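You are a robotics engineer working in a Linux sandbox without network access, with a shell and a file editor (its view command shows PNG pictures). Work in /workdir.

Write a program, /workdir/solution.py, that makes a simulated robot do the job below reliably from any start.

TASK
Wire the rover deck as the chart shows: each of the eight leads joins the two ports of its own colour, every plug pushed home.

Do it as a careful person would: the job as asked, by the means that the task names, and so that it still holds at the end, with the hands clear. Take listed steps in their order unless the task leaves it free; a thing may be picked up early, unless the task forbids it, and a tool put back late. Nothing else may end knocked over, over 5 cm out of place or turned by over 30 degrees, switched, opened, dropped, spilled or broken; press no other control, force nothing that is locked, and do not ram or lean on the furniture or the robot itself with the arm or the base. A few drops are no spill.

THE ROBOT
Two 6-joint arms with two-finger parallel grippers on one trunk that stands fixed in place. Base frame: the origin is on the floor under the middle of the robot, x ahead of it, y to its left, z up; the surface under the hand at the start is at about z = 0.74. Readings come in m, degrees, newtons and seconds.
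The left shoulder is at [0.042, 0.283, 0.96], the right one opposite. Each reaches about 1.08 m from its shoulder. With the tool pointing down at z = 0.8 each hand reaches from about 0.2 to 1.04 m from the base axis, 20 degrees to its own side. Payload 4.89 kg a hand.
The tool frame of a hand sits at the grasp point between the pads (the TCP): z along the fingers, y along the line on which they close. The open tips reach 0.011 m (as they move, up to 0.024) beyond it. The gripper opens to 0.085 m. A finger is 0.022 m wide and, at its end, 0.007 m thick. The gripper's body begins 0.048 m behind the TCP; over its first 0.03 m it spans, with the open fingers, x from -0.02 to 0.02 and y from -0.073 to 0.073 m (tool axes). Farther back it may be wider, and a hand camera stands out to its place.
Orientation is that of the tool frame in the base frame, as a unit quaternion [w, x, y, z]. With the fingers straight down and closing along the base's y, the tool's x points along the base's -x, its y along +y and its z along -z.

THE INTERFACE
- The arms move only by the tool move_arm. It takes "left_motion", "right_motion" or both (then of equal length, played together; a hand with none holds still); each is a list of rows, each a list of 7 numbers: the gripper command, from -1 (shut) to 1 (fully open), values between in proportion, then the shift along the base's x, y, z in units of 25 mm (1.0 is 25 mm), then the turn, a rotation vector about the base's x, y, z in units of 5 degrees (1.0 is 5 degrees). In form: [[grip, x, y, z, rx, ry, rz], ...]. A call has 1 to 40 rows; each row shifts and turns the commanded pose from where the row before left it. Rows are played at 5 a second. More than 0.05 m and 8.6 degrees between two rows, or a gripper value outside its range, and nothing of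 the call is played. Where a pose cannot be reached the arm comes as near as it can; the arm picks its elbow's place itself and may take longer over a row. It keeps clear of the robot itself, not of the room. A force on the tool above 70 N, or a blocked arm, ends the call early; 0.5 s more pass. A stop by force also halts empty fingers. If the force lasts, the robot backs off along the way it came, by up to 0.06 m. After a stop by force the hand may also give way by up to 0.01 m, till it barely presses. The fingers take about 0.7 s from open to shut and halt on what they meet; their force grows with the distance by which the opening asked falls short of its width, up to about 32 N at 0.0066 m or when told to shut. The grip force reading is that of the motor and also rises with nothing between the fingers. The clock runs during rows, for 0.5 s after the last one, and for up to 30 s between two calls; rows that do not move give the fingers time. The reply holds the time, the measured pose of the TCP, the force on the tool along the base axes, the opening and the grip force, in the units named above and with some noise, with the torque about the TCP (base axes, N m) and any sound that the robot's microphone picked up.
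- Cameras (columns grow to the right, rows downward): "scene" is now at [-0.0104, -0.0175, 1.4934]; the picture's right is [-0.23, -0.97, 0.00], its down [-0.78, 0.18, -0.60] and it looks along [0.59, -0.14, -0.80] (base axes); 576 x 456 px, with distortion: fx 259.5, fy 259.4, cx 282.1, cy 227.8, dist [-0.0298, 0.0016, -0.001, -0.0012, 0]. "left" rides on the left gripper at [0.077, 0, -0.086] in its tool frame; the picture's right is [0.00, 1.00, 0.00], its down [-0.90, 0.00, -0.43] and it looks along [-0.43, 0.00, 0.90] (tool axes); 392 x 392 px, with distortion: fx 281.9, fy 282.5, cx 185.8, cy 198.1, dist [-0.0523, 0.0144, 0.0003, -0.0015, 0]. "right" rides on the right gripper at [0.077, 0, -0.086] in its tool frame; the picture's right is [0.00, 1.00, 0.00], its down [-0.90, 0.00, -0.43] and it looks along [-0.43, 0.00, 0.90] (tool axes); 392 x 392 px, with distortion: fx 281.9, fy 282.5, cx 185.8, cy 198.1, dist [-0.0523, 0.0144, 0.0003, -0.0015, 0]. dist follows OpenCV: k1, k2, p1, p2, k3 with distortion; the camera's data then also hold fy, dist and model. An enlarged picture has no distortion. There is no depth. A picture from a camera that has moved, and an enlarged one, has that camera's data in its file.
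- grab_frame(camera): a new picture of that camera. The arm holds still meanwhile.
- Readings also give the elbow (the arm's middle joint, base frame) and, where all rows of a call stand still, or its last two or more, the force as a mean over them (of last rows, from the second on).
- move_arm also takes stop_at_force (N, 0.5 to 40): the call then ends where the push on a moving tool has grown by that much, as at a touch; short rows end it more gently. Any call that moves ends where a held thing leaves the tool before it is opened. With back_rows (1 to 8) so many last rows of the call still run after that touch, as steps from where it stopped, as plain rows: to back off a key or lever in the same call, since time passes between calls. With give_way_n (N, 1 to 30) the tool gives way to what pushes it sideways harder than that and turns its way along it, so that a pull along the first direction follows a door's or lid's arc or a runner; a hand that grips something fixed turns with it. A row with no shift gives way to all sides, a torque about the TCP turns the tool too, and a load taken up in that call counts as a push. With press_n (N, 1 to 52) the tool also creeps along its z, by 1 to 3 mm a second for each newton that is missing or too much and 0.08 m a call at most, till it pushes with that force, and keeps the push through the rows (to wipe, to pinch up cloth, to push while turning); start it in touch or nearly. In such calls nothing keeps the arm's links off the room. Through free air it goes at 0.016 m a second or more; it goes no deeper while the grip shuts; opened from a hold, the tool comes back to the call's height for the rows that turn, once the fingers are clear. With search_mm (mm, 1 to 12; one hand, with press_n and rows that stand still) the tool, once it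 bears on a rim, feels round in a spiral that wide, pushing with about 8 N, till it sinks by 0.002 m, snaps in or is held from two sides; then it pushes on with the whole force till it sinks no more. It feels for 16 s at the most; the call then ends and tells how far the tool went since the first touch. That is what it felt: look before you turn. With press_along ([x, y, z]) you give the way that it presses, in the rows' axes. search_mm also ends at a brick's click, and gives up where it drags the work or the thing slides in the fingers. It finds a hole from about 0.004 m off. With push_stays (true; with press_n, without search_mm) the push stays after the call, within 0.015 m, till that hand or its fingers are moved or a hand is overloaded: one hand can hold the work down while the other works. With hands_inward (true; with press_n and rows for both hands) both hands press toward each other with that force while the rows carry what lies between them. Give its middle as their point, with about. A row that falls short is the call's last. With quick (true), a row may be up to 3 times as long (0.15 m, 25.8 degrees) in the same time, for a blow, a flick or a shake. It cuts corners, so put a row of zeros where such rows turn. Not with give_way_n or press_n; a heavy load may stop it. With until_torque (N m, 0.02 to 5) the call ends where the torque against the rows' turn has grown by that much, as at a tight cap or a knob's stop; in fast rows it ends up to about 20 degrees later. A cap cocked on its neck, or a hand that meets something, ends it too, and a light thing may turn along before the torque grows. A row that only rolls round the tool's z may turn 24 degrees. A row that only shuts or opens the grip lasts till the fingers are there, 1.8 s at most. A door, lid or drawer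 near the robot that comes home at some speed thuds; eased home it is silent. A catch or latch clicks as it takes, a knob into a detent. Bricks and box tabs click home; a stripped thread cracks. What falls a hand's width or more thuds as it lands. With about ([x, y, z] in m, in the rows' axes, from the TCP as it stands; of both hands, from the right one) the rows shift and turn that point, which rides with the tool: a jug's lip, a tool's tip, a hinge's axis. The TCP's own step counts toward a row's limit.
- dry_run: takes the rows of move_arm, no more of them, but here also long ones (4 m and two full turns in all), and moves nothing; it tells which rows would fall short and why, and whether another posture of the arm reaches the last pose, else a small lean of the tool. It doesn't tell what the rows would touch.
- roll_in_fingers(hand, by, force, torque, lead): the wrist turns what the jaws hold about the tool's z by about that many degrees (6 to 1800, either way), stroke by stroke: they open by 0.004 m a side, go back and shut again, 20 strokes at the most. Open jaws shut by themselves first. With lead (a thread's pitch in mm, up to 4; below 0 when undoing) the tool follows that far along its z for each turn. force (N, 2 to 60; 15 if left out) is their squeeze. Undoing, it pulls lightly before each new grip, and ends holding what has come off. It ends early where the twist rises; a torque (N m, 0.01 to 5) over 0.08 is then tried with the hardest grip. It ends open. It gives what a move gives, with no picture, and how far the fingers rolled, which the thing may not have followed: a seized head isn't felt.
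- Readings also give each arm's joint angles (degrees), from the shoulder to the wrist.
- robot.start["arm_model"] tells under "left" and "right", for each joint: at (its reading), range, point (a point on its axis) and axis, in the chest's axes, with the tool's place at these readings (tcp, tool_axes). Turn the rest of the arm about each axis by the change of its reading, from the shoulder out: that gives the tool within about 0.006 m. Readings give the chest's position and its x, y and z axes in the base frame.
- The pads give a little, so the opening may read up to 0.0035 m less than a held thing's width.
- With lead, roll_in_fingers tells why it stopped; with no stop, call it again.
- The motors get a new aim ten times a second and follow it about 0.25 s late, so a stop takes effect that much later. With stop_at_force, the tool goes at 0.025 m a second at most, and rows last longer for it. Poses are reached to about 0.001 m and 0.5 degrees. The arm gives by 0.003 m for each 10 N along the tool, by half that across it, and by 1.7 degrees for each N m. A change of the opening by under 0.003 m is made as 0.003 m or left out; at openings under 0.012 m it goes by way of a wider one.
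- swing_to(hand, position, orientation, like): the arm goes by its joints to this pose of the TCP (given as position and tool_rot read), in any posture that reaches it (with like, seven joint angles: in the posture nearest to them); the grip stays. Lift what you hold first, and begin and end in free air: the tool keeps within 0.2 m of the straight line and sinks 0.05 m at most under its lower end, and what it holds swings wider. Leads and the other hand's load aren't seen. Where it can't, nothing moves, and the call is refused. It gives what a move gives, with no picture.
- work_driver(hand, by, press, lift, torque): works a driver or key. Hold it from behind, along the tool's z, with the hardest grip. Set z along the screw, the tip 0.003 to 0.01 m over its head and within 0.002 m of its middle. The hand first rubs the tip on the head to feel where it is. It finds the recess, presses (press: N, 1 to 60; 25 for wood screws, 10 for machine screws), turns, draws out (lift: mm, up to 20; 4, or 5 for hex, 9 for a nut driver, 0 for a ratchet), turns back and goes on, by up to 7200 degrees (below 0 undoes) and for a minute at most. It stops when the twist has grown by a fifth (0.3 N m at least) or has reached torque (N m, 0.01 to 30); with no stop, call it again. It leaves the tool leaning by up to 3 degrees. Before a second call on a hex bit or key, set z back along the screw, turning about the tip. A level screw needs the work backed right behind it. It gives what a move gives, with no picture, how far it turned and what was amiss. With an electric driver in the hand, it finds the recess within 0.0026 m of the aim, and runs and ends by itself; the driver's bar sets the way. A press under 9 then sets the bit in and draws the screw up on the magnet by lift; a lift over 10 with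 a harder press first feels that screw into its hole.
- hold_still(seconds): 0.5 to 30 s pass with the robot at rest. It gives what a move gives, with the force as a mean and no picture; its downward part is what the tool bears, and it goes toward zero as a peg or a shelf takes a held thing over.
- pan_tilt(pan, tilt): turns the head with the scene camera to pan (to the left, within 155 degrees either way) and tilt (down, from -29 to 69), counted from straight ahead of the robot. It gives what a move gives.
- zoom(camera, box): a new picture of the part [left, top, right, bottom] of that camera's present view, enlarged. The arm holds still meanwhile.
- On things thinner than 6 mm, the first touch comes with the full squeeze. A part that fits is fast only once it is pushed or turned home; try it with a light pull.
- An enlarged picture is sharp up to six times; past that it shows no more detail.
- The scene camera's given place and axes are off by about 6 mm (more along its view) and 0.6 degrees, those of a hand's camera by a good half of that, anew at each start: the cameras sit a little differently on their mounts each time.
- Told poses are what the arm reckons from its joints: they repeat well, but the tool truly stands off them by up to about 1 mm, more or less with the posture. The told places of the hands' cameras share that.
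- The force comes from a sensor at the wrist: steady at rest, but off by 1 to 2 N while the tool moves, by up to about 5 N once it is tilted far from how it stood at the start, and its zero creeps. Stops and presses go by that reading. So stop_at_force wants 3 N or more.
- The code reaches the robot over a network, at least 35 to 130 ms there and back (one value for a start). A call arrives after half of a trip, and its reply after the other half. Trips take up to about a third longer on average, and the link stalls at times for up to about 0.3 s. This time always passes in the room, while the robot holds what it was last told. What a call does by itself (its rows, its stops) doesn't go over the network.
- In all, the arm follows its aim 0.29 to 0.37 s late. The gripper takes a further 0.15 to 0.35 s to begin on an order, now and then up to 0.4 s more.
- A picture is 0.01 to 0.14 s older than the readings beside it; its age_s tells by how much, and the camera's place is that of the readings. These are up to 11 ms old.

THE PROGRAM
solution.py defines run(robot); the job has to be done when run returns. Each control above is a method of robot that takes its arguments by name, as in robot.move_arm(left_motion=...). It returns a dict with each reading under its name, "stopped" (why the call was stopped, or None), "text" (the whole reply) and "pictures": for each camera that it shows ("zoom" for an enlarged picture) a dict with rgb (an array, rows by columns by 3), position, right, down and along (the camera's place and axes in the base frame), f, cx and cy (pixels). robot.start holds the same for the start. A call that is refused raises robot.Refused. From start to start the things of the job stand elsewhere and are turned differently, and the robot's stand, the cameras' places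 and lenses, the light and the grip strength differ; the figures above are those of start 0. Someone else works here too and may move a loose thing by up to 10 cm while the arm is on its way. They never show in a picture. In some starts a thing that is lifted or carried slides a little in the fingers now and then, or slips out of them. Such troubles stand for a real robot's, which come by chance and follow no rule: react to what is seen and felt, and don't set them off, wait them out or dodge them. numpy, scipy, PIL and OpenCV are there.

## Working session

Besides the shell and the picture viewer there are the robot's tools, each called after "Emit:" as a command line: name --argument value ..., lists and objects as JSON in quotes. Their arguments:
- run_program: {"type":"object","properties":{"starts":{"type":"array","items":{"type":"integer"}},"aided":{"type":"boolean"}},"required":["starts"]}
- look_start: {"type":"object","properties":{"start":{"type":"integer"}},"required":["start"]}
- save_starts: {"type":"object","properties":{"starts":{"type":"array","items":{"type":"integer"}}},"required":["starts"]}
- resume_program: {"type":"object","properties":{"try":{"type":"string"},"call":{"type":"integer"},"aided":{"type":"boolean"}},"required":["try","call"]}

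Start 0 reads:
t: 0.0
left_position: [0.5979, 0.215, 1.0508]
left_tool_rot: [0.0, 0.0, 1.0, 0.0]
left_wrist_force: [0.0, 0.0, 0.0]
left_torque: [0.0, 0.0, 0.0]
left_gripper_width: 0.0852
left_grip_force: 0.0
left_joint angles: [7.4, 10.5, 0.0, 92.1, 102.6, 90.0, 7.4]
left_elbow: [0.136, 0.403, 1.378]
right_position: [0.5132, -0.3096, 1.0385]
right_tool_rot: [0.0, 0.001, 1.0, 0.0]
right_wrist_force: [0.0, 0.0, 0.0]
right_torque: [0.0, 0.0, 0.0]
right_gripper_width: 0.0852
right_grip_force: 0.1
right_joint angles: [-3.0, -4.2, 0.0, 109.5, 105.3, 90.0, -2.9]
right_elbow: [0.0291, -0.4109, 1.3842]
chest position: [0.0001, -0.0, 0.96]
chest axes: [[1.0, 0.0, 0.0], [0.0, 1.0, 0.0], [0.0, 0.0, 1.0]]
head pan, tilt: [-13.1, 53.0]
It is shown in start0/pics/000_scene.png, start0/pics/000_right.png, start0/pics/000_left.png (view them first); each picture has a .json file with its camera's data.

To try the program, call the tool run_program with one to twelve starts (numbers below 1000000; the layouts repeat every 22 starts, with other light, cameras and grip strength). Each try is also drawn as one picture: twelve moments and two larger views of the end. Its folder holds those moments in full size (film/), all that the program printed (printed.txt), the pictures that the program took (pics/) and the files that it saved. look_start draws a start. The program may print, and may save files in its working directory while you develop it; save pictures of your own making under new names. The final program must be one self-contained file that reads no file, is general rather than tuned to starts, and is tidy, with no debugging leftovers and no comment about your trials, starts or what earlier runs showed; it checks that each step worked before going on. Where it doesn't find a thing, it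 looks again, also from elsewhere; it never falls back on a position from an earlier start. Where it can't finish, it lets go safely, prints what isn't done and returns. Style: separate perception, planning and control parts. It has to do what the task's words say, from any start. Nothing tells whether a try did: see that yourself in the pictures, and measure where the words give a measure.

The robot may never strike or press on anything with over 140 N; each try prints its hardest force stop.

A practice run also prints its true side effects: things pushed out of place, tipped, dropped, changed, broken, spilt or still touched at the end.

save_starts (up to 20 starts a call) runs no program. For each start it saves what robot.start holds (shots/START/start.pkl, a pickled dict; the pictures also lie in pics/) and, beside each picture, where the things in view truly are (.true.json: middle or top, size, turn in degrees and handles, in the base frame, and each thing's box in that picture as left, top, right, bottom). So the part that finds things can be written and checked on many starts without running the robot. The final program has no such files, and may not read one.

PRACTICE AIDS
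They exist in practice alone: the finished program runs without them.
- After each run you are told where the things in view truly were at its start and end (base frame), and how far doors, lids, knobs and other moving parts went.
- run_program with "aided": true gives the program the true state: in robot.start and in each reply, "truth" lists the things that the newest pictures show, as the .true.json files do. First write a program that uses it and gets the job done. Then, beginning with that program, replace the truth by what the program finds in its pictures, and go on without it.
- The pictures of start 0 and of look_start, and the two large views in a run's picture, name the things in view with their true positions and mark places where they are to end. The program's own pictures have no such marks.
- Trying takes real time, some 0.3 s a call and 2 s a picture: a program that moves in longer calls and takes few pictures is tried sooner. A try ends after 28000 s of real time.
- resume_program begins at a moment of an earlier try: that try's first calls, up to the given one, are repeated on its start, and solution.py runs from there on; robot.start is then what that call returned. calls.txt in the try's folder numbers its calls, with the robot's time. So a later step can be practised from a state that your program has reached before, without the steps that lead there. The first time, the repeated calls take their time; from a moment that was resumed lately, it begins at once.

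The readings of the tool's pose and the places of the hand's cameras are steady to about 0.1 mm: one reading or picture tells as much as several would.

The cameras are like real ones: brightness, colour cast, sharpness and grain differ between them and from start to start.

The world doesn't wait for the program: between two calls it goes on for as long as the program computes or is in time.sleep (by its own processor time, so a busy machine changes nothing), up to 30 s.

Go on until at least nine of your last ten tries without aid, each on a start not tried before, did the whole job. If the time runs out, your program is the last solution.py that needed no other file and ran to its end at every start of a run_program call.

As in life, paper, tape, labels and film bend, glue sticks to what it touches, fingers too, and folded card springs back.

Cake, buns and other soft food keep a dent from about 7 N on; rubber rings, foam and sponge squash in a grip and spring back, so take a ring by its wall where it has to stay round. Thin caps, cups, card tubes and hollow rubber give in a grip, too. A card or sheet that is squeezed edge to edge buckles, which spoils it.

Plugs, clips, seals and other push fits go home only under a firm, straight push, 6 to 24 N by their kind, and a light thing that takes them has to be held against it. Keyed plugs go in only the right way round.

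```bash
cd /workdir && ls -laR . | head -50 && for f in start0/pics/*.json; do echo $f; cat $f; echo; done; nproc; free -g; python3 -c "import cv2, scipy, numpy; print(cv2.__version__, scipy.__version__, numpy.__version__)"
```

```text
.:
total 16
drwxr-xr-x  4 agent agent 4096 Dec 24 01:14 .
drwxr-xr-x 22 root  root  4096 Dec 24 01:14 ..
drwxr-xr-x  2 agent agent 4096 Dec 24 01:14 pics
drwxr-xr-x  3 agent agent 4096 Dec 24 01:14 start0

./pics:
total 8
drwxr-xr-x 2 agent agent 4096 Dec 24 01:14 .
drwxr-xr-x 4 agent agent 4096 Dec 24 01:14 ..

./start0:
total 12
drwxr-xr-x 3 agent agent 4096 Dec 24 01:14 .
drwxr-xr-x 4 agent agent 4096 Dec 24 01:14 ..
drwxr-xr-x 2 agent agent 4096 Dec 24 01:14 pics

./start0/pics:
total 856
drwxr-xr-x 2 agent agent   4096 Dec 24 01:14 .
drwxr-xr-x 3 agent agent   4096 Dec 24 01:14 ..
-rw-r--r-- 1 agent agent    274 Jan  1  1970 000_left.json
-rw-r--r-- 1 agent agent 244157 Jan  1  1970 000_left.png
-rw-r--r-- 1 agent agent    273 Jan  1  1970 000_right.json
-rw-r--r-- 1 agent agent 190757 Jan  1  1970 000_right.png
-rw-r--r-- 1 agent agent    279 Jan  1  1970 000_scene.json
-rw-r--r-- 1 agent agent 414412 Jan  1  1970 000_scene.png
start0/pics/000_left.json
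{"position": [0.5212, 0.2147, 1.1373], "right": [-0.0002, 1.0, 0.0003], "down": [0.9025, 0.0001, 0.4305], "along": [0.4305, 0.0002, -0.9025], "f": 281.9, "cx": 185.8, "cy": 198.1, "fy": 282.5, "dist": [-0.0523, 0.0144, 0.0003, -0.0015, 0], "model": "radial", "age_s": 0.042}
start0/pics/000_right.json
{"position": [0.4367, -0.3092, 1.1237], "right": [0.0008, 1.0, 0.0], "down": [0.9026, -0.0007, 0.4305], "along": [0.4305, -0.0004, -0.9026], "f": 281.9, "cx": 185.8, "cy": 198.1, "fy": 282.5, "dist": [-0.0523, 0.0144, 0.0003, -0.0015, 0], "model": "radial", "age_s": 0.045}
start0/pics/000_scene.json
{"position": [-0.0104, -0.0175, 1.4934], "right": [-0.2259, -0.9742, 0.0], "down": [-0.7784, 0.1805, -0.6013], "along": [0.5857, -0.1358, -0.799], "f": 259.5, "cx": 282.1, "cy": 227.8, "fy": 259.4, "dist": [-0.0298, 0.0016, -0.001, -0.0012, 0], "model": "radial", "age_s": 0.023}
2
               total        used        free      shared  buff/cache   available
Mem:               3           0           3           0           0           3
Swap:              0           0           0
4.12.0 1.16.1 2.3.5
```

View /workdir/start0/pics/000_scene.png

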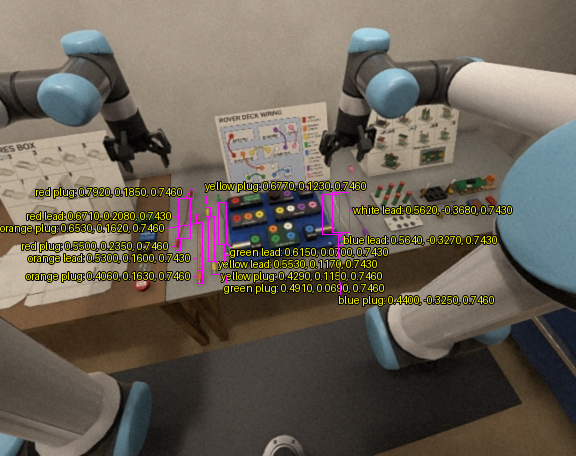

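View /workdir/start0/pics/000_right.png

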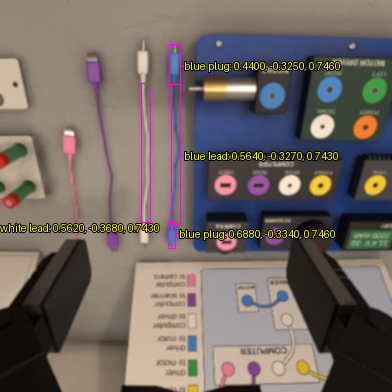

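View /workdir/start0/pics/000_left.png

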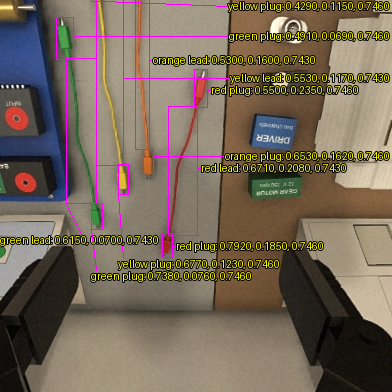

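Emit:
save_starts --starts '[0,1,2,3,4,5,6,7,8,9,10,11,12,13,14,15,16,17,18,19]'

```text
shots/0: start.pkl, pics/000_scene.true.json, pics/000_right.true.json, pics/000_left.true.json
shots/1: start.pkl, pics/000_scene.true.json, pics/000_right.true.json, pics/000_left.true.json
shots/2: start.pkl, pics/000_scene.true.json, pics/000_right.true.json, pics/000_left.true.json
shots/3: start.pkl, pics/000_scene.true.json, pics/000_right.true.json, pics/000_left.true.json
shots/4: start.pkl, pics/000_scene.true.json, pics/000_right.true.json, pics/000_left.true.json
shots/5: start.pkl, pics/000_scene.true.json, pics/000_right.true.json, pics/000_left.true.json
shots/6: start.pkl, pics/000_scene.true.json, pics/000_right.true.json, pics/000_left.true.json
shots/7: start.pkl, pics/000_scene.true.json, pics/000_right.true.json, pics/000_left.true.json
shots/8: start.pkl, pics/000_scene.true.json, pics/000_right.true.json, pics/000_left.true.json
shots/9: start.pkl, pics/000_scene.true.json, pics/000_right.true.json, pics/000_left.true.json
shots/10: start.pkl, pics/000_scene.true.json, pics/000_right.true.json, pics/000_left.true.json
shots/11: start.pkl, pics/000_scene.true.json, pics/000_right.true.json, pics/000_left.true.json
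shots/12: start.pkl, pics/000_scene.true.json, pics/000_right.true.json, pics/000_left.true.json
shots/13: start.pkl, pics/000_scene.true.json, pics/000_right.true.json, pics/000_left.true.json
shots/14: start.pkl, pics/000_scene.true.json, pics/000_right.true.json, pics/000_left.true.json
shots/15: start.pkl, pics/000_scene.true.json, pics/000_right.true.json, pics/000_left.true.json
shots/16: start.pkl, pics/000_scene.true.json, pics/000_right.true.json, pics/000_left.true.json
shots/17: start.pkl, pics/000_scene.true.json, pics/000_right.true.json, pics/000_left.true.json
shots/18: start.pkl, pics/000_scene.true.json, pics/000_right.true.json, pics/000_left.true.json
shots/19: start.pkl, pics/000_scene.true.json, pics/000_right.true.json, pics/000_left.true.json
```

Emit:
look_start --start 1

```text
t: 0.0
left_position: [0.54, 0.3646, 1.0616]
left_tool_rot: [0.0, 0.0, 1.0, 0.0]
left_wrist_force: [0.0, 0.0, 0.0]
left_torque: [0.0, 0.0, 0.0]
left_gripper_width: 0.0851
left_grip_force: 0.0
left_joint angles: [-9.5, -2.6, 0.0, 104.5, 101.9, 90.0, -9.5]
left_elbow: [0.042, 0.4101, 1.3849]
right_position: [0.5715, -0.2065, 1.027]
right_tool_rot: [0.0, 0.001, 1.0, 0.001]
right_wrist_force: [0.0, 0.0, 0.0]
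right_torque: [0.0, 0.0, 0.0]
right_gripper_width: 0.0851
right_grip_force: 0.1
right_joint angles: [8.6, 8.4, 0.0, 98.1, 106.5, 89.9, 8.7]
right_elbow: [0.12, -0.4039, 1.3801]
chest position: [0.0001, 0.0001, 0.9599]
chest axes: [[1.0, 0.0, 0.0], [0.0, 1.0, 0.0], [0.0, 0.0, 1.0]]
head pan, tilt: [5.4, 49.9]
pictures: runs/002_start1/pics/000_scene.png, runs/002_start1/pics/000_right.png, runs/002_start1/pics/000_left.png
```

```bash
cd /workdir && ls -la shots/0 shots/0/pics; cat shots/0/pics/000_scene.true.json; echo; echo; cat shots/0/pics/000_right.true.json; python3 -c "
import pickle
d=pickle.load(open('shots/0/start.pkl','rb'))
for k,v in d.items():
    if k=='pictures':
        for c,p in v.items():
            print(c,{a:(b if a!='rgb' else b.shape) for a,b in p.items()})
    else: print(k,repr(v))
"
```

```text
shots/0:
total 1688
drwxr-xr-x  3 agent agent    4096 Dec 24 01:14 .
drwxr-xr-x 22 agent agent    4096 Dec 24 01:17 ..
drwxr-xr-x  2 agent agent    4096 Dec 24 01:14 pics
-rw-r--r--  1 agent agent 1714997 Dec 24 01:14 start.pkl

shots/0/pics:
total 868
drwxr-xr-x 2 agent agent   4096 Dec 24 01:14 .
drwxr-xr-x 3 agent agent   4096 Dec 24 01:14 ..
-rw-r--r-- 1 agent agent    274 Jan  1  1970 000_left.json
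-rw-r--r-- 1 agent agent 237803 Jan  1  1970 000_left.png
-rw-r--r-- 1 agent agent   2830 Jan  1  1970 000_left.true.json
-rw-r--r-- 1 agent agent    273 Jan  1  1970 000_right.json
-rw-r--r-- 1 agent agent 193273 Jan  1  1970 000_right.png
-rw-r--r-- 1 agent agent   2637 Jan  1  1970 000_right.true.json
-rw-r--r-- 1 agent agent    279 Jan  1  1970 000_scene.json
-rw-r--r-- 1 agent agent 415467 Jan  1  1970 000_scene.png
-rw-r--r-- 1 agent agent   2931 Jan  1  1970 000_scene.true.json
{"time_s": 0.0, "things": [{"name": "red lead", "centre": [0.671, 0.208, 0.743], "corners": [[0.57, 0.231, 0.746], [0.772, 0.189, 0.746], [0.772, 0.189, 0.746], [0.57, 0.231, 0.746]], "top_z": 0.746, "box": [178, 198, 190, 238]}, {"name": "red plug", "centre": [0.55, 0.235, 0.746], "size": [0.012, 0.012, 0.046], "yaw": -102.0, "tilt": 90, "foot_top_z": [0.74, 0.752], "box": [175, 238, 180, 250]}, {"name": "red plug", "centre": [0.792, 0.185, 0.746], "size": [0.012, 0.012, 0.046], "yaw": -102.0, "tilt": 90, "foot_top_z": [0.74, 0.752], "box": [189, 189, 193, 198]}, {"name": "orange lead", "centre": [0.53, 0.16, 0.743], "corners": [[0.427, 0.163, 0.746], [0.427, 0.163, 0.746], [0.633, 0.162, 0.746], [0.633, 0.162, 0.746]], "top_z": 0.746, "box": [197, 222, 202, 270]}, {"name": "orange plug", "centre": [0.406, 0.163, 0.746], "size": [0.012, 0.012, 0.046], "yaw": -90.0, "tilt": 90, "foot_top_z": [0.74, 0.752], "box": [197, 270, 202, 283]}, {"name": "orange plug", "centre": [0.653, 0.162, 0.746], "size": [0.012, 0.012, 0.046], "yaw": -90.0, "tilt": 90, "foot_top_z": [0.74, 0.752], "box": [196, 214, 199, 223]}, {"name": "yellow lead", "centre": [0.553, 0.117, 0.743], "corners": [[0.45, 0.115, 0.746], [0.45, 0.115, 0.746], [0.656, 0.123, 0.746], [0.656, 0.123, 0.746]], "top_z": 0.746, "box": [208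, 216, 214, 261]}, {"name": "yellow plug", "centre": [0.429, 0.115, 0.746], "size": [0.012, 0.012, 0.046], "yaw": -88.0, "tilt": 90, "foot_top_z": [0.74, 0.752], "box": [211, 261, 217, 274]}, {"name": "yellow plug", "centre": [0.677, 0.123, 0.746], "size": [0.012, 0.012, 0.046], "yaw": -88.0, "tilt": 90, "foot_top_z": [0.74, 0.752], "box": [205, 207, 210, 216]}, {"name": "green lead", "centre": [0.615, 0.07, 0.743], "corners": [[0.512, 0.07, 0.746], [0.512, 0.07, 0.746], [0.718, 0.075, 0.746], [0.718, 0.075, 0.746]], "top_z": 0.746, "box": [218, 202, 226, 244]}, {"name": "green plug", "centre": [0.491, 0.069, 0.746], "size": [0.012, 0.012, 0.046], "yaw": -88.0, "tilt": 90, "foot_top_z": [0.74, 0.752], "box": [224, 244, 229, 255]}, {"name": "green plug", "centre": [0.738, 0.076, 0.746], "size": [0.012, 0.012, 0.046], "yaw": -88.0, "tilt": 90, "foot_top_z": [0.74, 0.752]}, {"name": "blue lead", "centre": [0.564, -0.327, 0.743], "corners": [[0.461, -0.326, 0.746], [0.667, -0.333, 0.746], [0.667, -0.333, 0.746], [0.461, -0.326, 0.746]], "top_z": 0.746, "box": [322, 194, 339, 234]}, {"name": "blue plug", "centre": [0.44, -0.325, 0.746], "size": [0.012, 0.012, 0.046], "yaw": -92.0, "tilt": 90, "foot_top_z": [0.74, 0.752], "box": [338, 234, 343, 245]}, {"name": "blue plug", "centre": [0.688, -0.334, 0.746], "size": [0.012, 0.012, 0.046], "yaw": -92.0, "tilt": 90, "foot_top_z": [0.74, 0.752]}, {"name": "white lead", "centre": [0.562, -0.368, 0.743], "corners": [[0.459, -0.365, 0.746], [0.665, -0.376, 0.746], [0.665, -0.376, 0.746], [0.459, -0.365, 0.746]], "top_z": 0.746, "box": [332, 192, 349, 232]}]}

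{"time_s": 0.0, "things": [{"name": "red lead", "centre": [0.671, 0.208, 0.743], "corners": [[0.57, 0.231, 0.746], [0.772, 0.189, 0.746], [0.772, 0.189, 0.746], [0.57, 0.231, 0.746]], "top_z": 0.746}, {"name": "red plug", "centre": [0.55, 0.235, 0.746], "size": [0.012, 0.012, 0.046], "yaw": -102.0, "tilt": 90, "foot_top_z": [0.74, 0.752]}, {"name": "red plug", "centre": [0.792, 0.185, 0.746], "size": [0.012, 0.012, 0.046], "yaw": -102.0, "tilt": 90, "foot_top_z": [0.74, 0.752]}, {"name": "orange lead", "centre": [0.53, 0.16, 0.743], "corners": [[0.427, 0.163, 0.746], [0.427, 0.163, 0.746], [0.633, 0.162, 0.746], [0.633, 0.162, 0.746]], "top_z": 0.746}, {"name": "orange plug", "centre": [0.406, 0.163, 0.746], "size": [0.012, 0.012, 0.046], "yaw": -90.0, "tilt": 90, "foot_top_z": [0.74, 0.752]}, {"name": "orange plug", "centre": [0.653, 0.162, 0.746], "size": [0.012, 0.012, 0.046], "yaw": -90.0, "tilt": 90, "foot_top_z": [0.74, 0.752]}, {"name": "yellow lead", "centre": [0.553, 0.117, 0.743], "corners": [[0.45, 0.115, 0.746], [0.45, 0.115, 0.746], [0.656, 0.123, 0.746], [0.656, 0.123, 0.746]], "top_z": 0.746}, {"name": "yellow plug", "centre": [0.429, 0.115, 0.746], "size": [0.012, 0.012, 0.046], "yaw": -88.0, "tilt": 90, "foot_top_z": [0.74, 0.752]}, {"name": "yellow plug", "centre": [0.677, 0.123, 0.746], "size": [0.012, 0.012, 0.046], "yaw": -88.0, "tilt": 90, "foot_top_z": [0.74, 0.752]}, {"name": "green lead", "centre": [0.615, 0.07, 0.743], "corners": [[0.512, 0.07, 0.746], [0.512, 0.07, 0.746], [0.718, 0.075, 0.746], [0.718, 0.075, 0.746]], "top_z": 0.746}, {"name": "green plug", "centre": [0.491, 0.069, 0.746], "size": [0.012, 0.012, 0.046], "yaw": -88.0, "tilt": 90, "foot_top_z": [0.74, 0.752]}, {"name": "green plug", "centre": [0.738, 0.076, 0.746], "size": [0.012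, 0.012, 0.046], "yaw": -88.0, "tilt": 90, "foot_top_z": [0.74, 0.752]}, {"name": "blue lead", "centre": [0.564, -0.327, 0.743], "corners": [[0.461, -0.326, 0.746], [0.667, -0.333, 0.746], [0.667, -0.333, 0.746], [0.461, -0.326, 0.746]], "top_z": 0.746, "box": [171, 84, 180, 224]}, {"name": "blue plug", "centre": [0.44, -0.325, 0.746], "size": [0.012, 0.012, 0.046], "yaw": -92.0, "tilt": 90, "foot_top_z": [0.74, 0.752], "box": [169, 44, 180, 84]}, {"name": "blue plug", "centre": [0.688, -0.334, 0.746], "size": [0.012, 0.012, 0.046], "yaw": -92.0, "tilt": 90, "foot_top_z": [0.74, 0.752], "box": [168, 222, 175, 248]}, {"name": "white lead", "centre": [0.562, -0.368, 0.743], "corners": [[0.459, -0.365, 0.746], [0.665, -0.376, 0.746], [0.665, -0.376, 0.746], [0.459, -0.365, 0.746]], "top_z": 0.746, "box": [141, 83, 150, 222]}]}stopped None
text 't: 0.0\nleft_position: [0.5979, 0.215, 1.0508]\nleft_tool_rot: [0.0, 0.0, 1.0, 0.0]\nleft_wrist_force: [0.0, 0.0, 0.0]\nleft_torque: [0.0, 0.0, 0.0]\nleft_gripper_width: 0.0852\nleft_grip_force: 0.0\nleft_joint angles: [7.4, 10.5, 0.0, 92.1, 102.6, 90.0, 7.4]\nleft_elbow: [0.136, 0.403, 1.378]\nright_position: [0.5132, -0.3096, 1.0385]\nright_tool_rot: [0.0, 0.001, 1.0, 0.0]\nright_wrist_force: [0.0, 0.0, 0.0]\nright_torque: [0.0, 0.0, 0.0]\nright_gripper_width: 0.0852\nright_grip_force: 0.1\nright_joint angles: [-3.0, -4.2, 0.0, 109.5, 105.3, 90.0, -2.9]\nright_elbow: [0.0291, -0.4109, 1.3842]\nchest position: [0.0001, -0.0, 0.96]\nchest axes: [[1.0, 0.0, 0.0], [0.0, 1.0, 0.0], [0.0, 0.0, 1.0]]\nhead pan, tilt: [-13.1, 53.0]'
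t 0.0
left_position [0.5979, 0.215, 1.0508]
left_tool_rot [0.0, 0.0, 1.0, 0.0]
left_wrist_force [0.0, 0.0, 0.0]
left_torque [0.0, 0.0, 0.0]
left_gripper_width 0.0852
left_grip_force 0.0
left_joint angles [7.4, 10.5, 0.0, 92.1, 102.6, 90.0, 7.4]
left_elbow [0.136, 0.403, 1.378]
right_position [0.5132, -0.3096, 1.0385]
right_tool_rot [0.0, 0.001, 1.0, 0.0]
right_wrist_force [0.0, 0.0, 0.0]
right_torque [0.0, 0.0, 0.0]
right_gripper_width 0.0852
right_grip_force 0.1
right_joint angles [-3.0, -4.2, 0.0, 109.5, 105.3, 90.0, -2.9]
right_elbow [0.0291, -0.4109, 1.3842]
chest position [0.0001, -0.0, 0.96]
chest axes [[1.0, 0.0, 0.0], [0.0, 1.0, 0.0], [0.0, 0.0, 1.0]]
head pan, tilt [-13.1, 53.0]
scene {'position': array([-0.0104, -0.0175,  1.4934]), 'right': array([-0.2259, -0.9742,  0.    ]), 'down': array([-0.7784,  0.1805, -0.6013]), 'along': array([ 0.5857, -0.1358, -0.799 ]), 'f': 259.5, 'cx': 282.1, 'cy': 227.8, 'fy': 259.4, 'dist': array([-0.0298,  0.0016, -0.001 , -0.0012,  0.    ]), 'model': 'radial', 'age_s': 0.023, 'rgb': (456, 576, 3)}
right {'position': array([ 0.4367, -0.3092,  1.1237]), 'right': array([8.e-04, 1.e+00, 0.e+00]), 'down': array([ 9.026e-01, -7.000e-04,  4.305e-01]), 'along': array([ 4.305e-01, -4.000e-04, -9.026e-01]), 'f': 281.9, 'cx': 185.8, 'cy': 198.1, 'fy': 282.5, 'dist': array([-0.0523,  0.0144,  0.0003, -0.0015,  0.    ]), 'model': 'radial', 'age_s': 0.045, 'rgb': (392, 392, 3)}
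left {'position': array([0.5212, 0.2147, 1.1373]), 'right': array([-2.e-04,  1.e+00,  3.e-04]), 'down': array([9.025e-01, 1.000e-04, 4.305e-01]), 'along': array([ 4.305e-01,  2.000e-04, -9.025e-01]), 'f': 281.9, 'cx': 185.8, 'cy': 198.1, 'fy': 282.5, 'dist': array([-0.0523,  0.0144,  0.0003, -0.0015,  0.    ]), 'model': 'radial', 'age_s': 0.042, 'rgb': (392, 392, 3)}
arm_model {'left': {'at': [7.42, 10.46, 0.0, 92.1, 102.58, 89.99, 7.43], 'range': [[-170.0, 170.0], [-95.0, 112.0], [0.0, 0.0], [2.0, 164.0], [-66.0, 273.0], [-170.0, 170.0], [-175.0, 175.0]], 'point': [[0.06, 0.42, 0.0], [0.0422, 0.2832, 0.0], [0.0422, 0.2832, 0.0], [0.1356, 0.4031, 0.4179], [0.515, 0.3537, 0.3327], [0.4986, 0.2278, 0.3327], [0.5978, 0.2148, 0.2328]], 'axis': [[0.0, 0.0, -1.0], [0.1291, 0.9916, 0.0], [0.0, 0.0, 0.0], [0.1291, 0.9916, 0.0], [-0.1291, -0.9916, 0.0], [0.9916, -0.1291, 0.0003], [-0.0003, 0.0001, 1.0]], 'slides': [False, False, False, False, False, False, False], 'tcp': [0.5979, 0.2148, 0.0907], 'tool_axes': [[-1.0, -0.0001, -0.0003], [-0.0001, 1.0, -0.0001], [0.0003, -0.0001, -1.0]]}, 'right': {'at': [-3.0, -4.24, 0.0, 109.53, 105.29, 90.0, -2.94], 'range': [[-170.0, 170.0], [-95.0, 112.0], [0.0, 0.0], [2.0, 164.0], [-66.0, 273.0], [-170.0, 170.0], [-175.0, 175.0]], 'point': [[0.06, -0.42, 0.0], [0.0672, -0.2822, 0.0], [0.0672, -0.2822, 0.0], [0.029, -0.4114, 0.4238], [0.4066, -0.4312, 0.3204], [0.4133, -0.3043, 0.3204], [0.5131, -0.3096, 0.2204]], 'axis': [[0.0, 0.0, 1.0], [0.0524, 0.9986, 0.0], [0.0, 0.0, 0.0], [0.0524, 0.9986, 0.0], [-0.0524, -0.9986, 0.0], [-0.9986, 0.0524, 0.0001], [-0.0001, 0.0, -1.0]], 'slides': [False, False, False, False, False, False, False], 'tcp': [0.5131, -0.3096, 0.0784], 'tool_axes': [[-1.0, 0.001, 0.0001], [0.001, 1.0, 0.0], [-0.0001, 0.0, -1.0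]]}}
```

View /workdir/runs/002_start1/pics/000_scene.png

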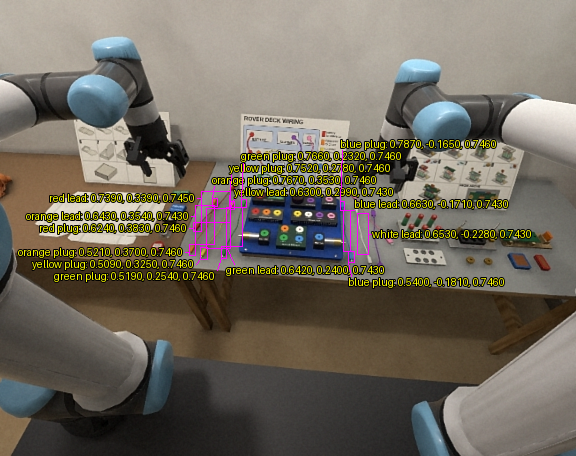

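```bash
cd /workdir && mkdir -p tmp && python3 -c "
import pickle,numpy as np,cv2,json
ims=[]
for s in range(20):
    d=pickle.load(open(f'shots/{s}/start.pkl','rb'))
    im=d['pictures']['scene']['rgb'][90:330,130:450].copy()
    cv2.putText(im,str(s),(5,20),0,0.7,(255,255,0),2)
    ims.append(im)
    names={}
    for c in ['scene','left','right']:
        for t in json.load(open(f'shots/{s}/pics/000_{c}.true.json'))['things']:
            names[(t['name'],tuple(t.get('centre',[0])))]=t
    print(s,d['head pan, tilt'],d['chest position'],len(names),[ (k[0][:2],k[1],t['yaw']) for k,t in names.items() if 'plug' in k[0]][::2], set(k[0] for k in names if 'plug' not in k[0] and 'lead' not in k[0]))
g=np.vstack([np.hstack(ims[i*4:i*4+4]) for i in range(5)])
cv2.imwrite('tmp/all.png',g[...,::-1])
"
```

```text
0 [-13.1, 53.0] [0.0001, -0.0, 0.96] 16 [('re', (0.55, 0.235, 0.746), -102.0), ('or', (0.406, 0.163, 0.746), -90.0), ('ye', (0.429, 0.115, 0.746), -88.0), ('gr', (0.491, 0.069, 0.746), -88.0), ('bl', (0.44, -0.325, 0.746), -92.0)] set()
1 [5.4, 49.9] [0.0001, 0.0001, 0.9599] 16 [('re', (0.624, 0.383, 0.746), -108.0), ('or', (0.521, 0.37, 0.746), -96.0), ('ye', (0.509, 0.325, 0.746), -101.0), ('gr', (0.519, 0.254, 0.746), -95.0), ('bl', (0.54, -0.181, 0.746), -86.0)] set()
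2 [3.4, 47.9] [-0.0, 0.0001, 0.9599] 16 [('re', (0.502, 0.311, 0.746), -84.0), ('or', (0.642, 0.252, 0.746), -89.0), ('ye', (0.551, 0.246, 0.746), -74.0), ('gr', (0.57, 0.191, 0.746), -79.0), ('bl', (0.516, -0.238, 0.746), -83.0)] set()
3 [-7.4, 53.5] [-0.0001, 0.0002, 0.96] 16 [('re', (0.563, 0.232, 0.746), -115.0), ('or', (0.445, 0.191, 0.746), -89.0), ('ye', (0.392, 0.163, 0.746), -92.0), ('gr', (0.439, 0.086, 0.746), -83.0), ('bl', (0.442, -0.325, 0.746), -91.0)] set()
4 [4.4, 57.3] [-0.0002, -0.0, 0.96] 16 [('re', (0.317, 0.429, 0.746), -88.0), ('or', (0.343, 0.367, 0.746), -91.0), ('ye', (0.303, 0.321, 0.746), -89.0), ('gr', (0.292, 0.263, 0.746), -87.0), ('bl', (0.41, -0.109, 0.746), -103.0)] set()
5 [3.6, 51.8] [0.0001, 0.0, 0.9602] 16 [('re', (0.466, 0.369, 0.746), -89.0), ('or', (0.54, 0.305, 0.746), -95.0), ('ye', (0.47, 0.301, 0.746), -97.0), ('gr', (0.403, 0.225, 0.746), -82.0), ('bl', (0.407, -0.176, 0.746), -91.0)] set()
6 [-1.8, 55.5] [0.0001, 0.0001, 0.96] 16 [('re', (0.445, 0.198, 0.746), -89.0), ('or', (0.376, 0.239, 0.746), -95.0), ('ye', (0.384, 0.163, 0.746), -89.0), ('gr', (0.363, 0.112, 0.746), -88.0), ('bl', (0.443, -0.282, 0.746), -87.0)] set()
7 [3.5, 51.8] [-0.0002, 0.0001, 0.96] 16 [('re', (0.557, 0.372, 0.746), -90.0), ('or', (0.457, 0.349, 0.746), -84.0), ('ye', (0.418, 0.287, 0.746), -93.0), ('gr', (0.398, 0.225, 0.746), -87.0), ('bl', (0.45, -0.18, 0.746), -92.0)] set()
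8 [4.5, 57.6] [-0.0001, 0.0, 0.9601] 16 [('re', (0.293, 0.426, 0.746), -90.0), ('or', (0.311, 0.366, 0.746), -91.0), ('ye', (0.321, 0.326, 0.746), -90.0), ('gr', (0.323, 0.294, 0.746), -92.0), ('bl', (0.321, -0.12, 0.746), -91.0)] set()
9 [0.6, 50.9] [0.0001, 0.0001, 0.9598] 16 [('re', (0.547, 0.389, 0.746), -88.0), ('or', (0.578, 0.322, 0.746), -90.0), ('ye', (0.476, 0.268, 0.746), -87.0), ('gr', (0.445, 0.213, 0.746), -86.0), ('bl', (0.548, -0.208, 0.746), -94.0)] set()
10 [-4.5, 56.5] [-0.0, -0.0001, 0.9598] 16 [('re', (0.343, 0.317, 0.746), -85.0), ('or', (0.451, 0.246, 0.746), -74.0), ('ye', (0.374, 0.264, 0.746), -91.0), ('gr', (0.356, 0.231, 0.746), -96.0), ('bl', (0.357, -0.214, 0.746), -93.0)] set()
11 [-1.2, 55.3] [0.0001, -0.0, 0.9599] 16 [('re', (0.497, 0.294, 0.746), -76.0), ('or', (0.431, 0.388, 0.746), -105.0), ('ye', (0.365, 0.268, 0.746), -89.0), ('gr', (0.4, 0.235, 0.746), -93.0), ('bl', (0.354, -0.169, 0.746), -96.0)] set()
12 [-12.1, 55.8] [0.0, -0.0001, 0.9598] 16 [('re', (0.456, 0.242, 0.746), -99.0), ('or', (0.503, 0.151, 0.746), -86.0), ('ye', (0.344, 0.252, 0.746), -106.0), ('gr', (0.43, 0.13, 0.746), -90.0), ('bl', (0.38, -0.297, 0.746), -89.0)] set()
13 [0.3, 51.2] [-0.0, 0.0001, 0.96] 16 [('re', (0.512, 0.322, 0.746), -107.0), ('or', (0.415, 0.3, 0.746), -82.0), ('ye', (0.439, 0.229, 0.746), -85.0), ('gr', (0.42, 0.179, 0.746), -90.0), ('bl', (0.51, -0.222, 0.746), -109.0)] set()
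14 [-8.9, 49.0] [0.0, -0.0, 0.96] 16 [('re', (0.626, 0.252, 0.746), -93.0), ('or', (0.494, 0.227, 0.746), -91.0), ('ye', (0.499, 0.166, 0.746), -90.0), ('gr', (0.521, 0.123, 0.746), -90.0), ('bl', (0.559, -0.291, 0.746), -90.0)] set()
15 [2.5, 49.6] [0.0, 0.0001, 0.96] 16 [('re', (0.499, 0.357, 0.746), -88.0), ('or', (0.546, 0.315, 0.746), -94.0), ('ye', (0.456, 0.324, 0.746), -102.0), ('gr', (0.449, 0.264, 0.746), -97.0), ('bl', (0.504, -0.189, 0.746), -87.0)] set()
16 [-4.2, 54.3] [-0.0, 0.0, 0.96] 16 [('re', (0.398, 0.331, 0.746), -89.0), ('or', (0.423, 0.287, 0.746), -96.0), ('ye', (0.514, 0.179, 0.746), -69.0), ('gr', (0.393, 0.245, 0.746), -103.0), ('bl', (0.514, -0.227, 0.746), -103.0)] set()
17 [-12.1, 56.2] [0.0001, -0.0001, 0.96] 16 [('re', (0.355, 0.204, 0.746), -86.0), ('or', (0.438, 0.194, 0.746), -95.0), ('ye', (0.376, 0.147, 0.746), -83.0), ('gr', (0.323, 0.073, 0.746), -88.0), ('bl', (0.293, -0.329, 0.746), -90.0)] set()
18 [-10.6, 51.0] [-0.0001, 0.0001, 0.9598] 16 [('re', (0.455, 0.264, 0.746), -84.0), ('or', (0.598, 0.216, 0.746), -89.0), ('ye', (0.507, 0.205, 0.746), -92.0), ('gr', (0.459, 0.14, 0.746), -87.0), ('bl', (0.477, -0.29, 0.746), -92.0)] set()
19 [-5.4, 53.3] [-0.0002, -0.0001, 0.9601] 16 [('re', (0.51, 0.34, 0.746), -98.0), ('or', (0.399, 0.336, 0.746), -101.0), ('ye', (0.422, 0.236, 0.746), -87.0), ('gr', (0.427, 0.166, 0.746), -84.0), ('bl', (0.402, -0.224, 0.746), -98.0)] set()
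```

View /workdir/tmp/all.png

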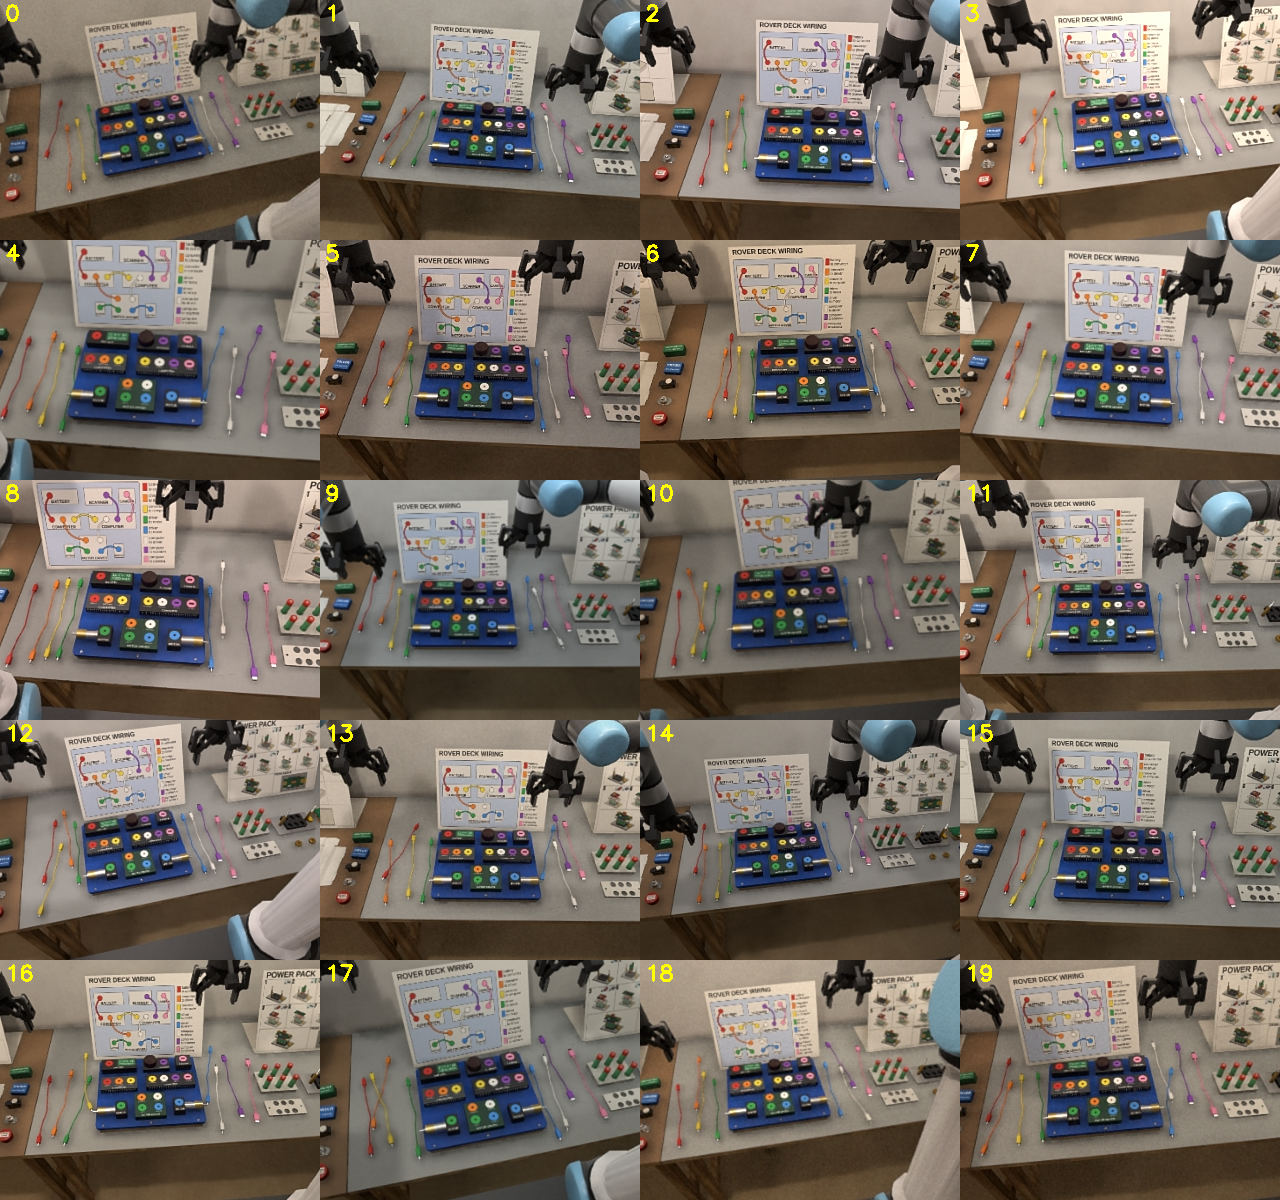

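```bash
cd /workdir && cat > base.py <<'EOF'
import numpy as np, cv2, pickle
from scipy.spatial.transform import Rotation as Rot

def qR(q): return Rot.from_quat([q[1],q[2],q[3],q[0]]).as_matrix()
def Rq(R):
    q=Rot.from_matrix(R).as_quat(); return [float(q[3]),float(q[0]),float(q[1]),float(q[2])]
def rot(axis,deg): return Rot.from_rotvec(np.radians(deg)*np.array(axis,float)/np.linalg.norm(axis)).as_matrix()
DOWN=np.diag([-1.,1,-1])
class X:
    def __init__(s,robot):
        s.r=robot; s.last=robot.start; s.g={'left':1.,'right':1.}; s.saved={}
    def pose(s,h): return np.array(s.last[h+'_position']),qR(s.last[h+'_tool_rot'])
    def go(s,h,p=None,R=None,g=None,step=0.04,astep=8,hold=0,**kw):
        p0,R0=s.pose(h)
        p=p0 if p is None else np.array(p,float); R=R0 if R is None else R
        if g is not None: s.g[h]=g
        d=p-p0; w=np.degrees(Rot.from_matrix(R@R0.T).as_rotvec())
        n=max(1,int(np.ceil(max(np.linalg.norm(d)/step,np.linalg.norm(w)/astep))))
        rows=[[s.g[h]]+list(map(float,d/n/0.025))+list(map(float,w/n/5))]*n+[[s.g[h]]+[0.]*6]*hold
        for i in range(0,len(rows),40):
            s.last=s.r.move_arm(**{h+'_motion':rows[i:i+40]},**kw)
            if s.last['stopped']: print('STOP',s.last['stopped']); break
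        return s.last
    def zoom(s,name,cam,box):
        o=s.r.zoom(camera=cam,box=box); s.saved[name]=o['pictures']['zoom']; return o
    def grab(s,name,cam):
        o=s.r.grab_frame(camera=cam); s.saved[name]=o['pictures'][cam]; return o
    def dump(s): pickle.dump(s.saved,open('saved.pkl','wb'))
EOF
cat base.py > solution.py; cat >> solution.py <<'EOF'
def run(robot):
    x=X(robot)
    print([m for m in dir(robot) if not m.startswith('_')])
    print(robot.start.get('truth'))
    o=x.zoom('chart','scene',[205,95,335,205]); print(o.keys(), o['text'], {k:(v if k!='rgb' else v.shape) for k,v in o['pictures']['zoom'].items()})
    o=x.zoom('deck','scene',[215,175,345,275]); print(o.get('truth'))
    o=x.go('right',[0.50,-0.13,1.0]); print(o.keys(), o['pictures'].keys(), o['text'])
    o=x.grab('d0','right'); print(o.get('truth'))
    o=x.zoom('d1','right',[0,0,392,392]);print({k:(v if k!='rgb' else v.shape) for k,v in o['pictures']['zoom'].items()})
    x.zoom('d2','right',[40,0,340,250])
    x.go('right',[0.45,-0.40,0.86])
    o=x.zoom('p1','right',[0,0,392,392]); print(o.get('truth'))
    x.go('left',[0.43,0.13,0.86])
    o=x.zoom('p2','left',[0,0,392,392]); print(o.get('truth'))
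    x.dump()
EOF
```

```text
(no output)
```

Emit:
run_program --starts '[0]' --aided true

```text
start 0: the program ran to its end; ended at 7 s after 10 calls; force stops 0; side effects: none; picture: runs/003_start0/film.png
truly, at the start (base frame, m): red lead middle [0.671, 0.208, 0.743]; red plug middle [0.55, 0.235, 0.746], turned -102.0 degrees; red plug middle [0.792, 0.185, 0.746], turned -102.0 degrees; orange lead middle [0.53, 0.16, 0.743]; orange plug middle [0.406, 0.163, 0.746], turned -90.0 degrees; orange plug middle [0.653, 0.162, 0.746], turned -90.0 degrees; yellow lead middle [0.553, 0.117, 0.743]; yellow plug middle [0.429, 0.115, 0.746], turned -88.0 degrees; yellow plug middle [0.677, 0.123, 0.746], turned -88.0 degrees; green lead middle [0.615, 0.07, 0.743]; green plug middle [0.491, 0.069, 0.746], turned -88.0 degrees; green plug middle [0.738, 0.076, 0.746], turned -88.0 degrees; blue lead middle [0.564, -0.327, 0.743]; blue plug middle [0.44, -0.325, 0.746], turned -92.0 degrees; blue plug middle [0.688, -0.334, 0.746], turned -92.0 degrees; white lead middle [0.562, -0.368, 0.743]
truly, at the end (base frame, m): red lead middle [0.671, 0.208, 0.743]; red plug middle [0.55, 0.235, 0.746], turned -102.0 degrees; red plug middle [0.792, 0.185, 0.746], turned -102.0 degrees; orange lead middle [0.53, 0.16, 0.743]; orange plug middle [0.406, 0.163, 0.746], turned -90.0 degrees; orange plug middle [0.653, 0.162, 0.746], turned -90.0 degrees; yellow lead middle [0.553, 0.117, 0.743]; yellow plug middle [0.429, 0.115, 0.746], turned -88.0 degrees; yellow plug middle [0.677, 0.123, 0.746], turned -88.0 degrees; green lead middle [0.615, 0.07, 0.743]; green plug middle [0.491, 0.069, 0.746], turned -88.0 degrees; green plug middle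 [0.738, 0.076, 0.746], turned -88.0 degrees; blue lead middle [0.564, -0.327, 0.743]; blue plug middle [0.44, -0.325, 0.746], turned -92.0 degrees; blue plug middle [0.688, -0.334, 0.746], turned -92.0 degrees; white lead middle [0.562, -0.368, 0.743]

[{'name': 'red lead', 'centre': [0.671, 0.208, 0.743], 'corners': [[0.57, 0.231, 0.746], [0.772, 0.189, 0.746], [0.772, 0.189, 0.746], [0.57, 0.231, 0.746]], 'top_z': 0.746}, {'name': 'red plug', 'centre': [0.55, 0.235, 0.746], 'size': [0.012, 0.012, 0.046], 'yaw': -102.0, 'tilt': 90, 'foot_top_z': [0.74, 0.752]}, {'name': 'red plug', 'centre': [0.792, 0.185, 0.746], 'size': [0.012, 0.012, 0.046], 'yaw': -102.0, 'tilt': 90, 'foot_top_z': [0.74, 0.752]}, {'name': 'orange lead', 'centre': [0.53, 0.16, 0.743], 'corners': [[0.427, 0.163, 0.746], [0.427, 0.163, 0.746], [0.633, 0.162, 0.746], [0.633, 0.162, 0.746]], 'top_z': 0.746}, {'name': 'orange plug', 'centre': [0.406, 0.163, 0.746], 'size': [0.012, 0.012, 0.046], 'yaw': -90.0, 'tilt': 90, 'foot_top_z': [0.74, 0.752]}, {'name': 'orange plug', 'centre': [0.653, 0.162, 0.746], 'size': [0.012, 0.012, 0.046], 'yaw': -90.0, 'tilt': 90, 'foot_top_z': [0.74, 0.752]}, {'name': 'yellow lead', 'centre': [0.553, 0.117, 0.743], 'corners': [[0.45, 0.115, 0.746], [0.45, 0.115, 0.746], [0.656, 0.123, 0.746], [0.656, 0.123, 0.746]], 'top_z': 0.746}, {'name': 'yellow plug', 'centre': [0.429, 0.115, 0.746], 'size': [0.012, 0.012, 0.046], 'yaw': -88.0, 'tilt': 90, 'foot_top_z': [0.74, 0.752]}, {'name': 'yellow plug', 'centre': [0.677, 0.123, 0.746], 'size': [0.012, 0.012, 0.046], 'yaw': -88.0, 'tilt': 90, 'foot_top_z': [0.74, 0.752]}, {'name': 'green lead', 'centre': [0.615, 0.07, 0.743], 'corners': [[0.512, 0.07, 0.746], [0.512, 0.07, 0.746], [0.718, 0.075, 0.746], [0.718, 0.075, 0.746]], 'top_z':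 0.746}, {'name': 'green plug', 'centre': [0.491, 0.069, 0.746], 'size': [0.012, 0.012, 0.046], 'yaw': -88.0, 'tilt': 90, 'foot_top_z': [0.74, 0.752]}, {'name': 'green plug', 'centre': [0.738, 0.076, 0.746], 'size': [0.012, 0.012, 0.046], 'yaw': -88.0, 'tilt': 90, 'foot_top_z': [0.74, 0.752]}, {'name': 'blue lead', 'centre': [0.564, -0.327, 0.743], 'corners': [[0.461, -0.326, 0.746], [0.667, -0.333, 0.746], [0.667, -0.333, 0.746], [0.461, -0.326, 0.746]], 'top_z': 0.746}, {'name': 'blue plug', 'centre': [0.44, -0.325, 0.746], 'size': [0.012, 0.012, 0.046], 'yaw': -92.0, 'tilt': 90, 'foot_top_z': [0.74, 0.752]}, {'name': 'blue plug', 'centre': [0.688, -0.334, 0.746], 'size': [0.012, 0.012, 0.046], 'yaw': -92.0, 'tilt': 90, 'foot_top_z': [0.74, 0.752]}, {'name': 'white lead', 'centre': [0.562, -0.368, 0.743], 'corners': [[0.459, -0.365, 0.746], [0.665, -0.376, 0.746], [0.665, -0.376, 0.746], [0.459, -0.365, 0.746]], 'top_z': 0.746}]
```

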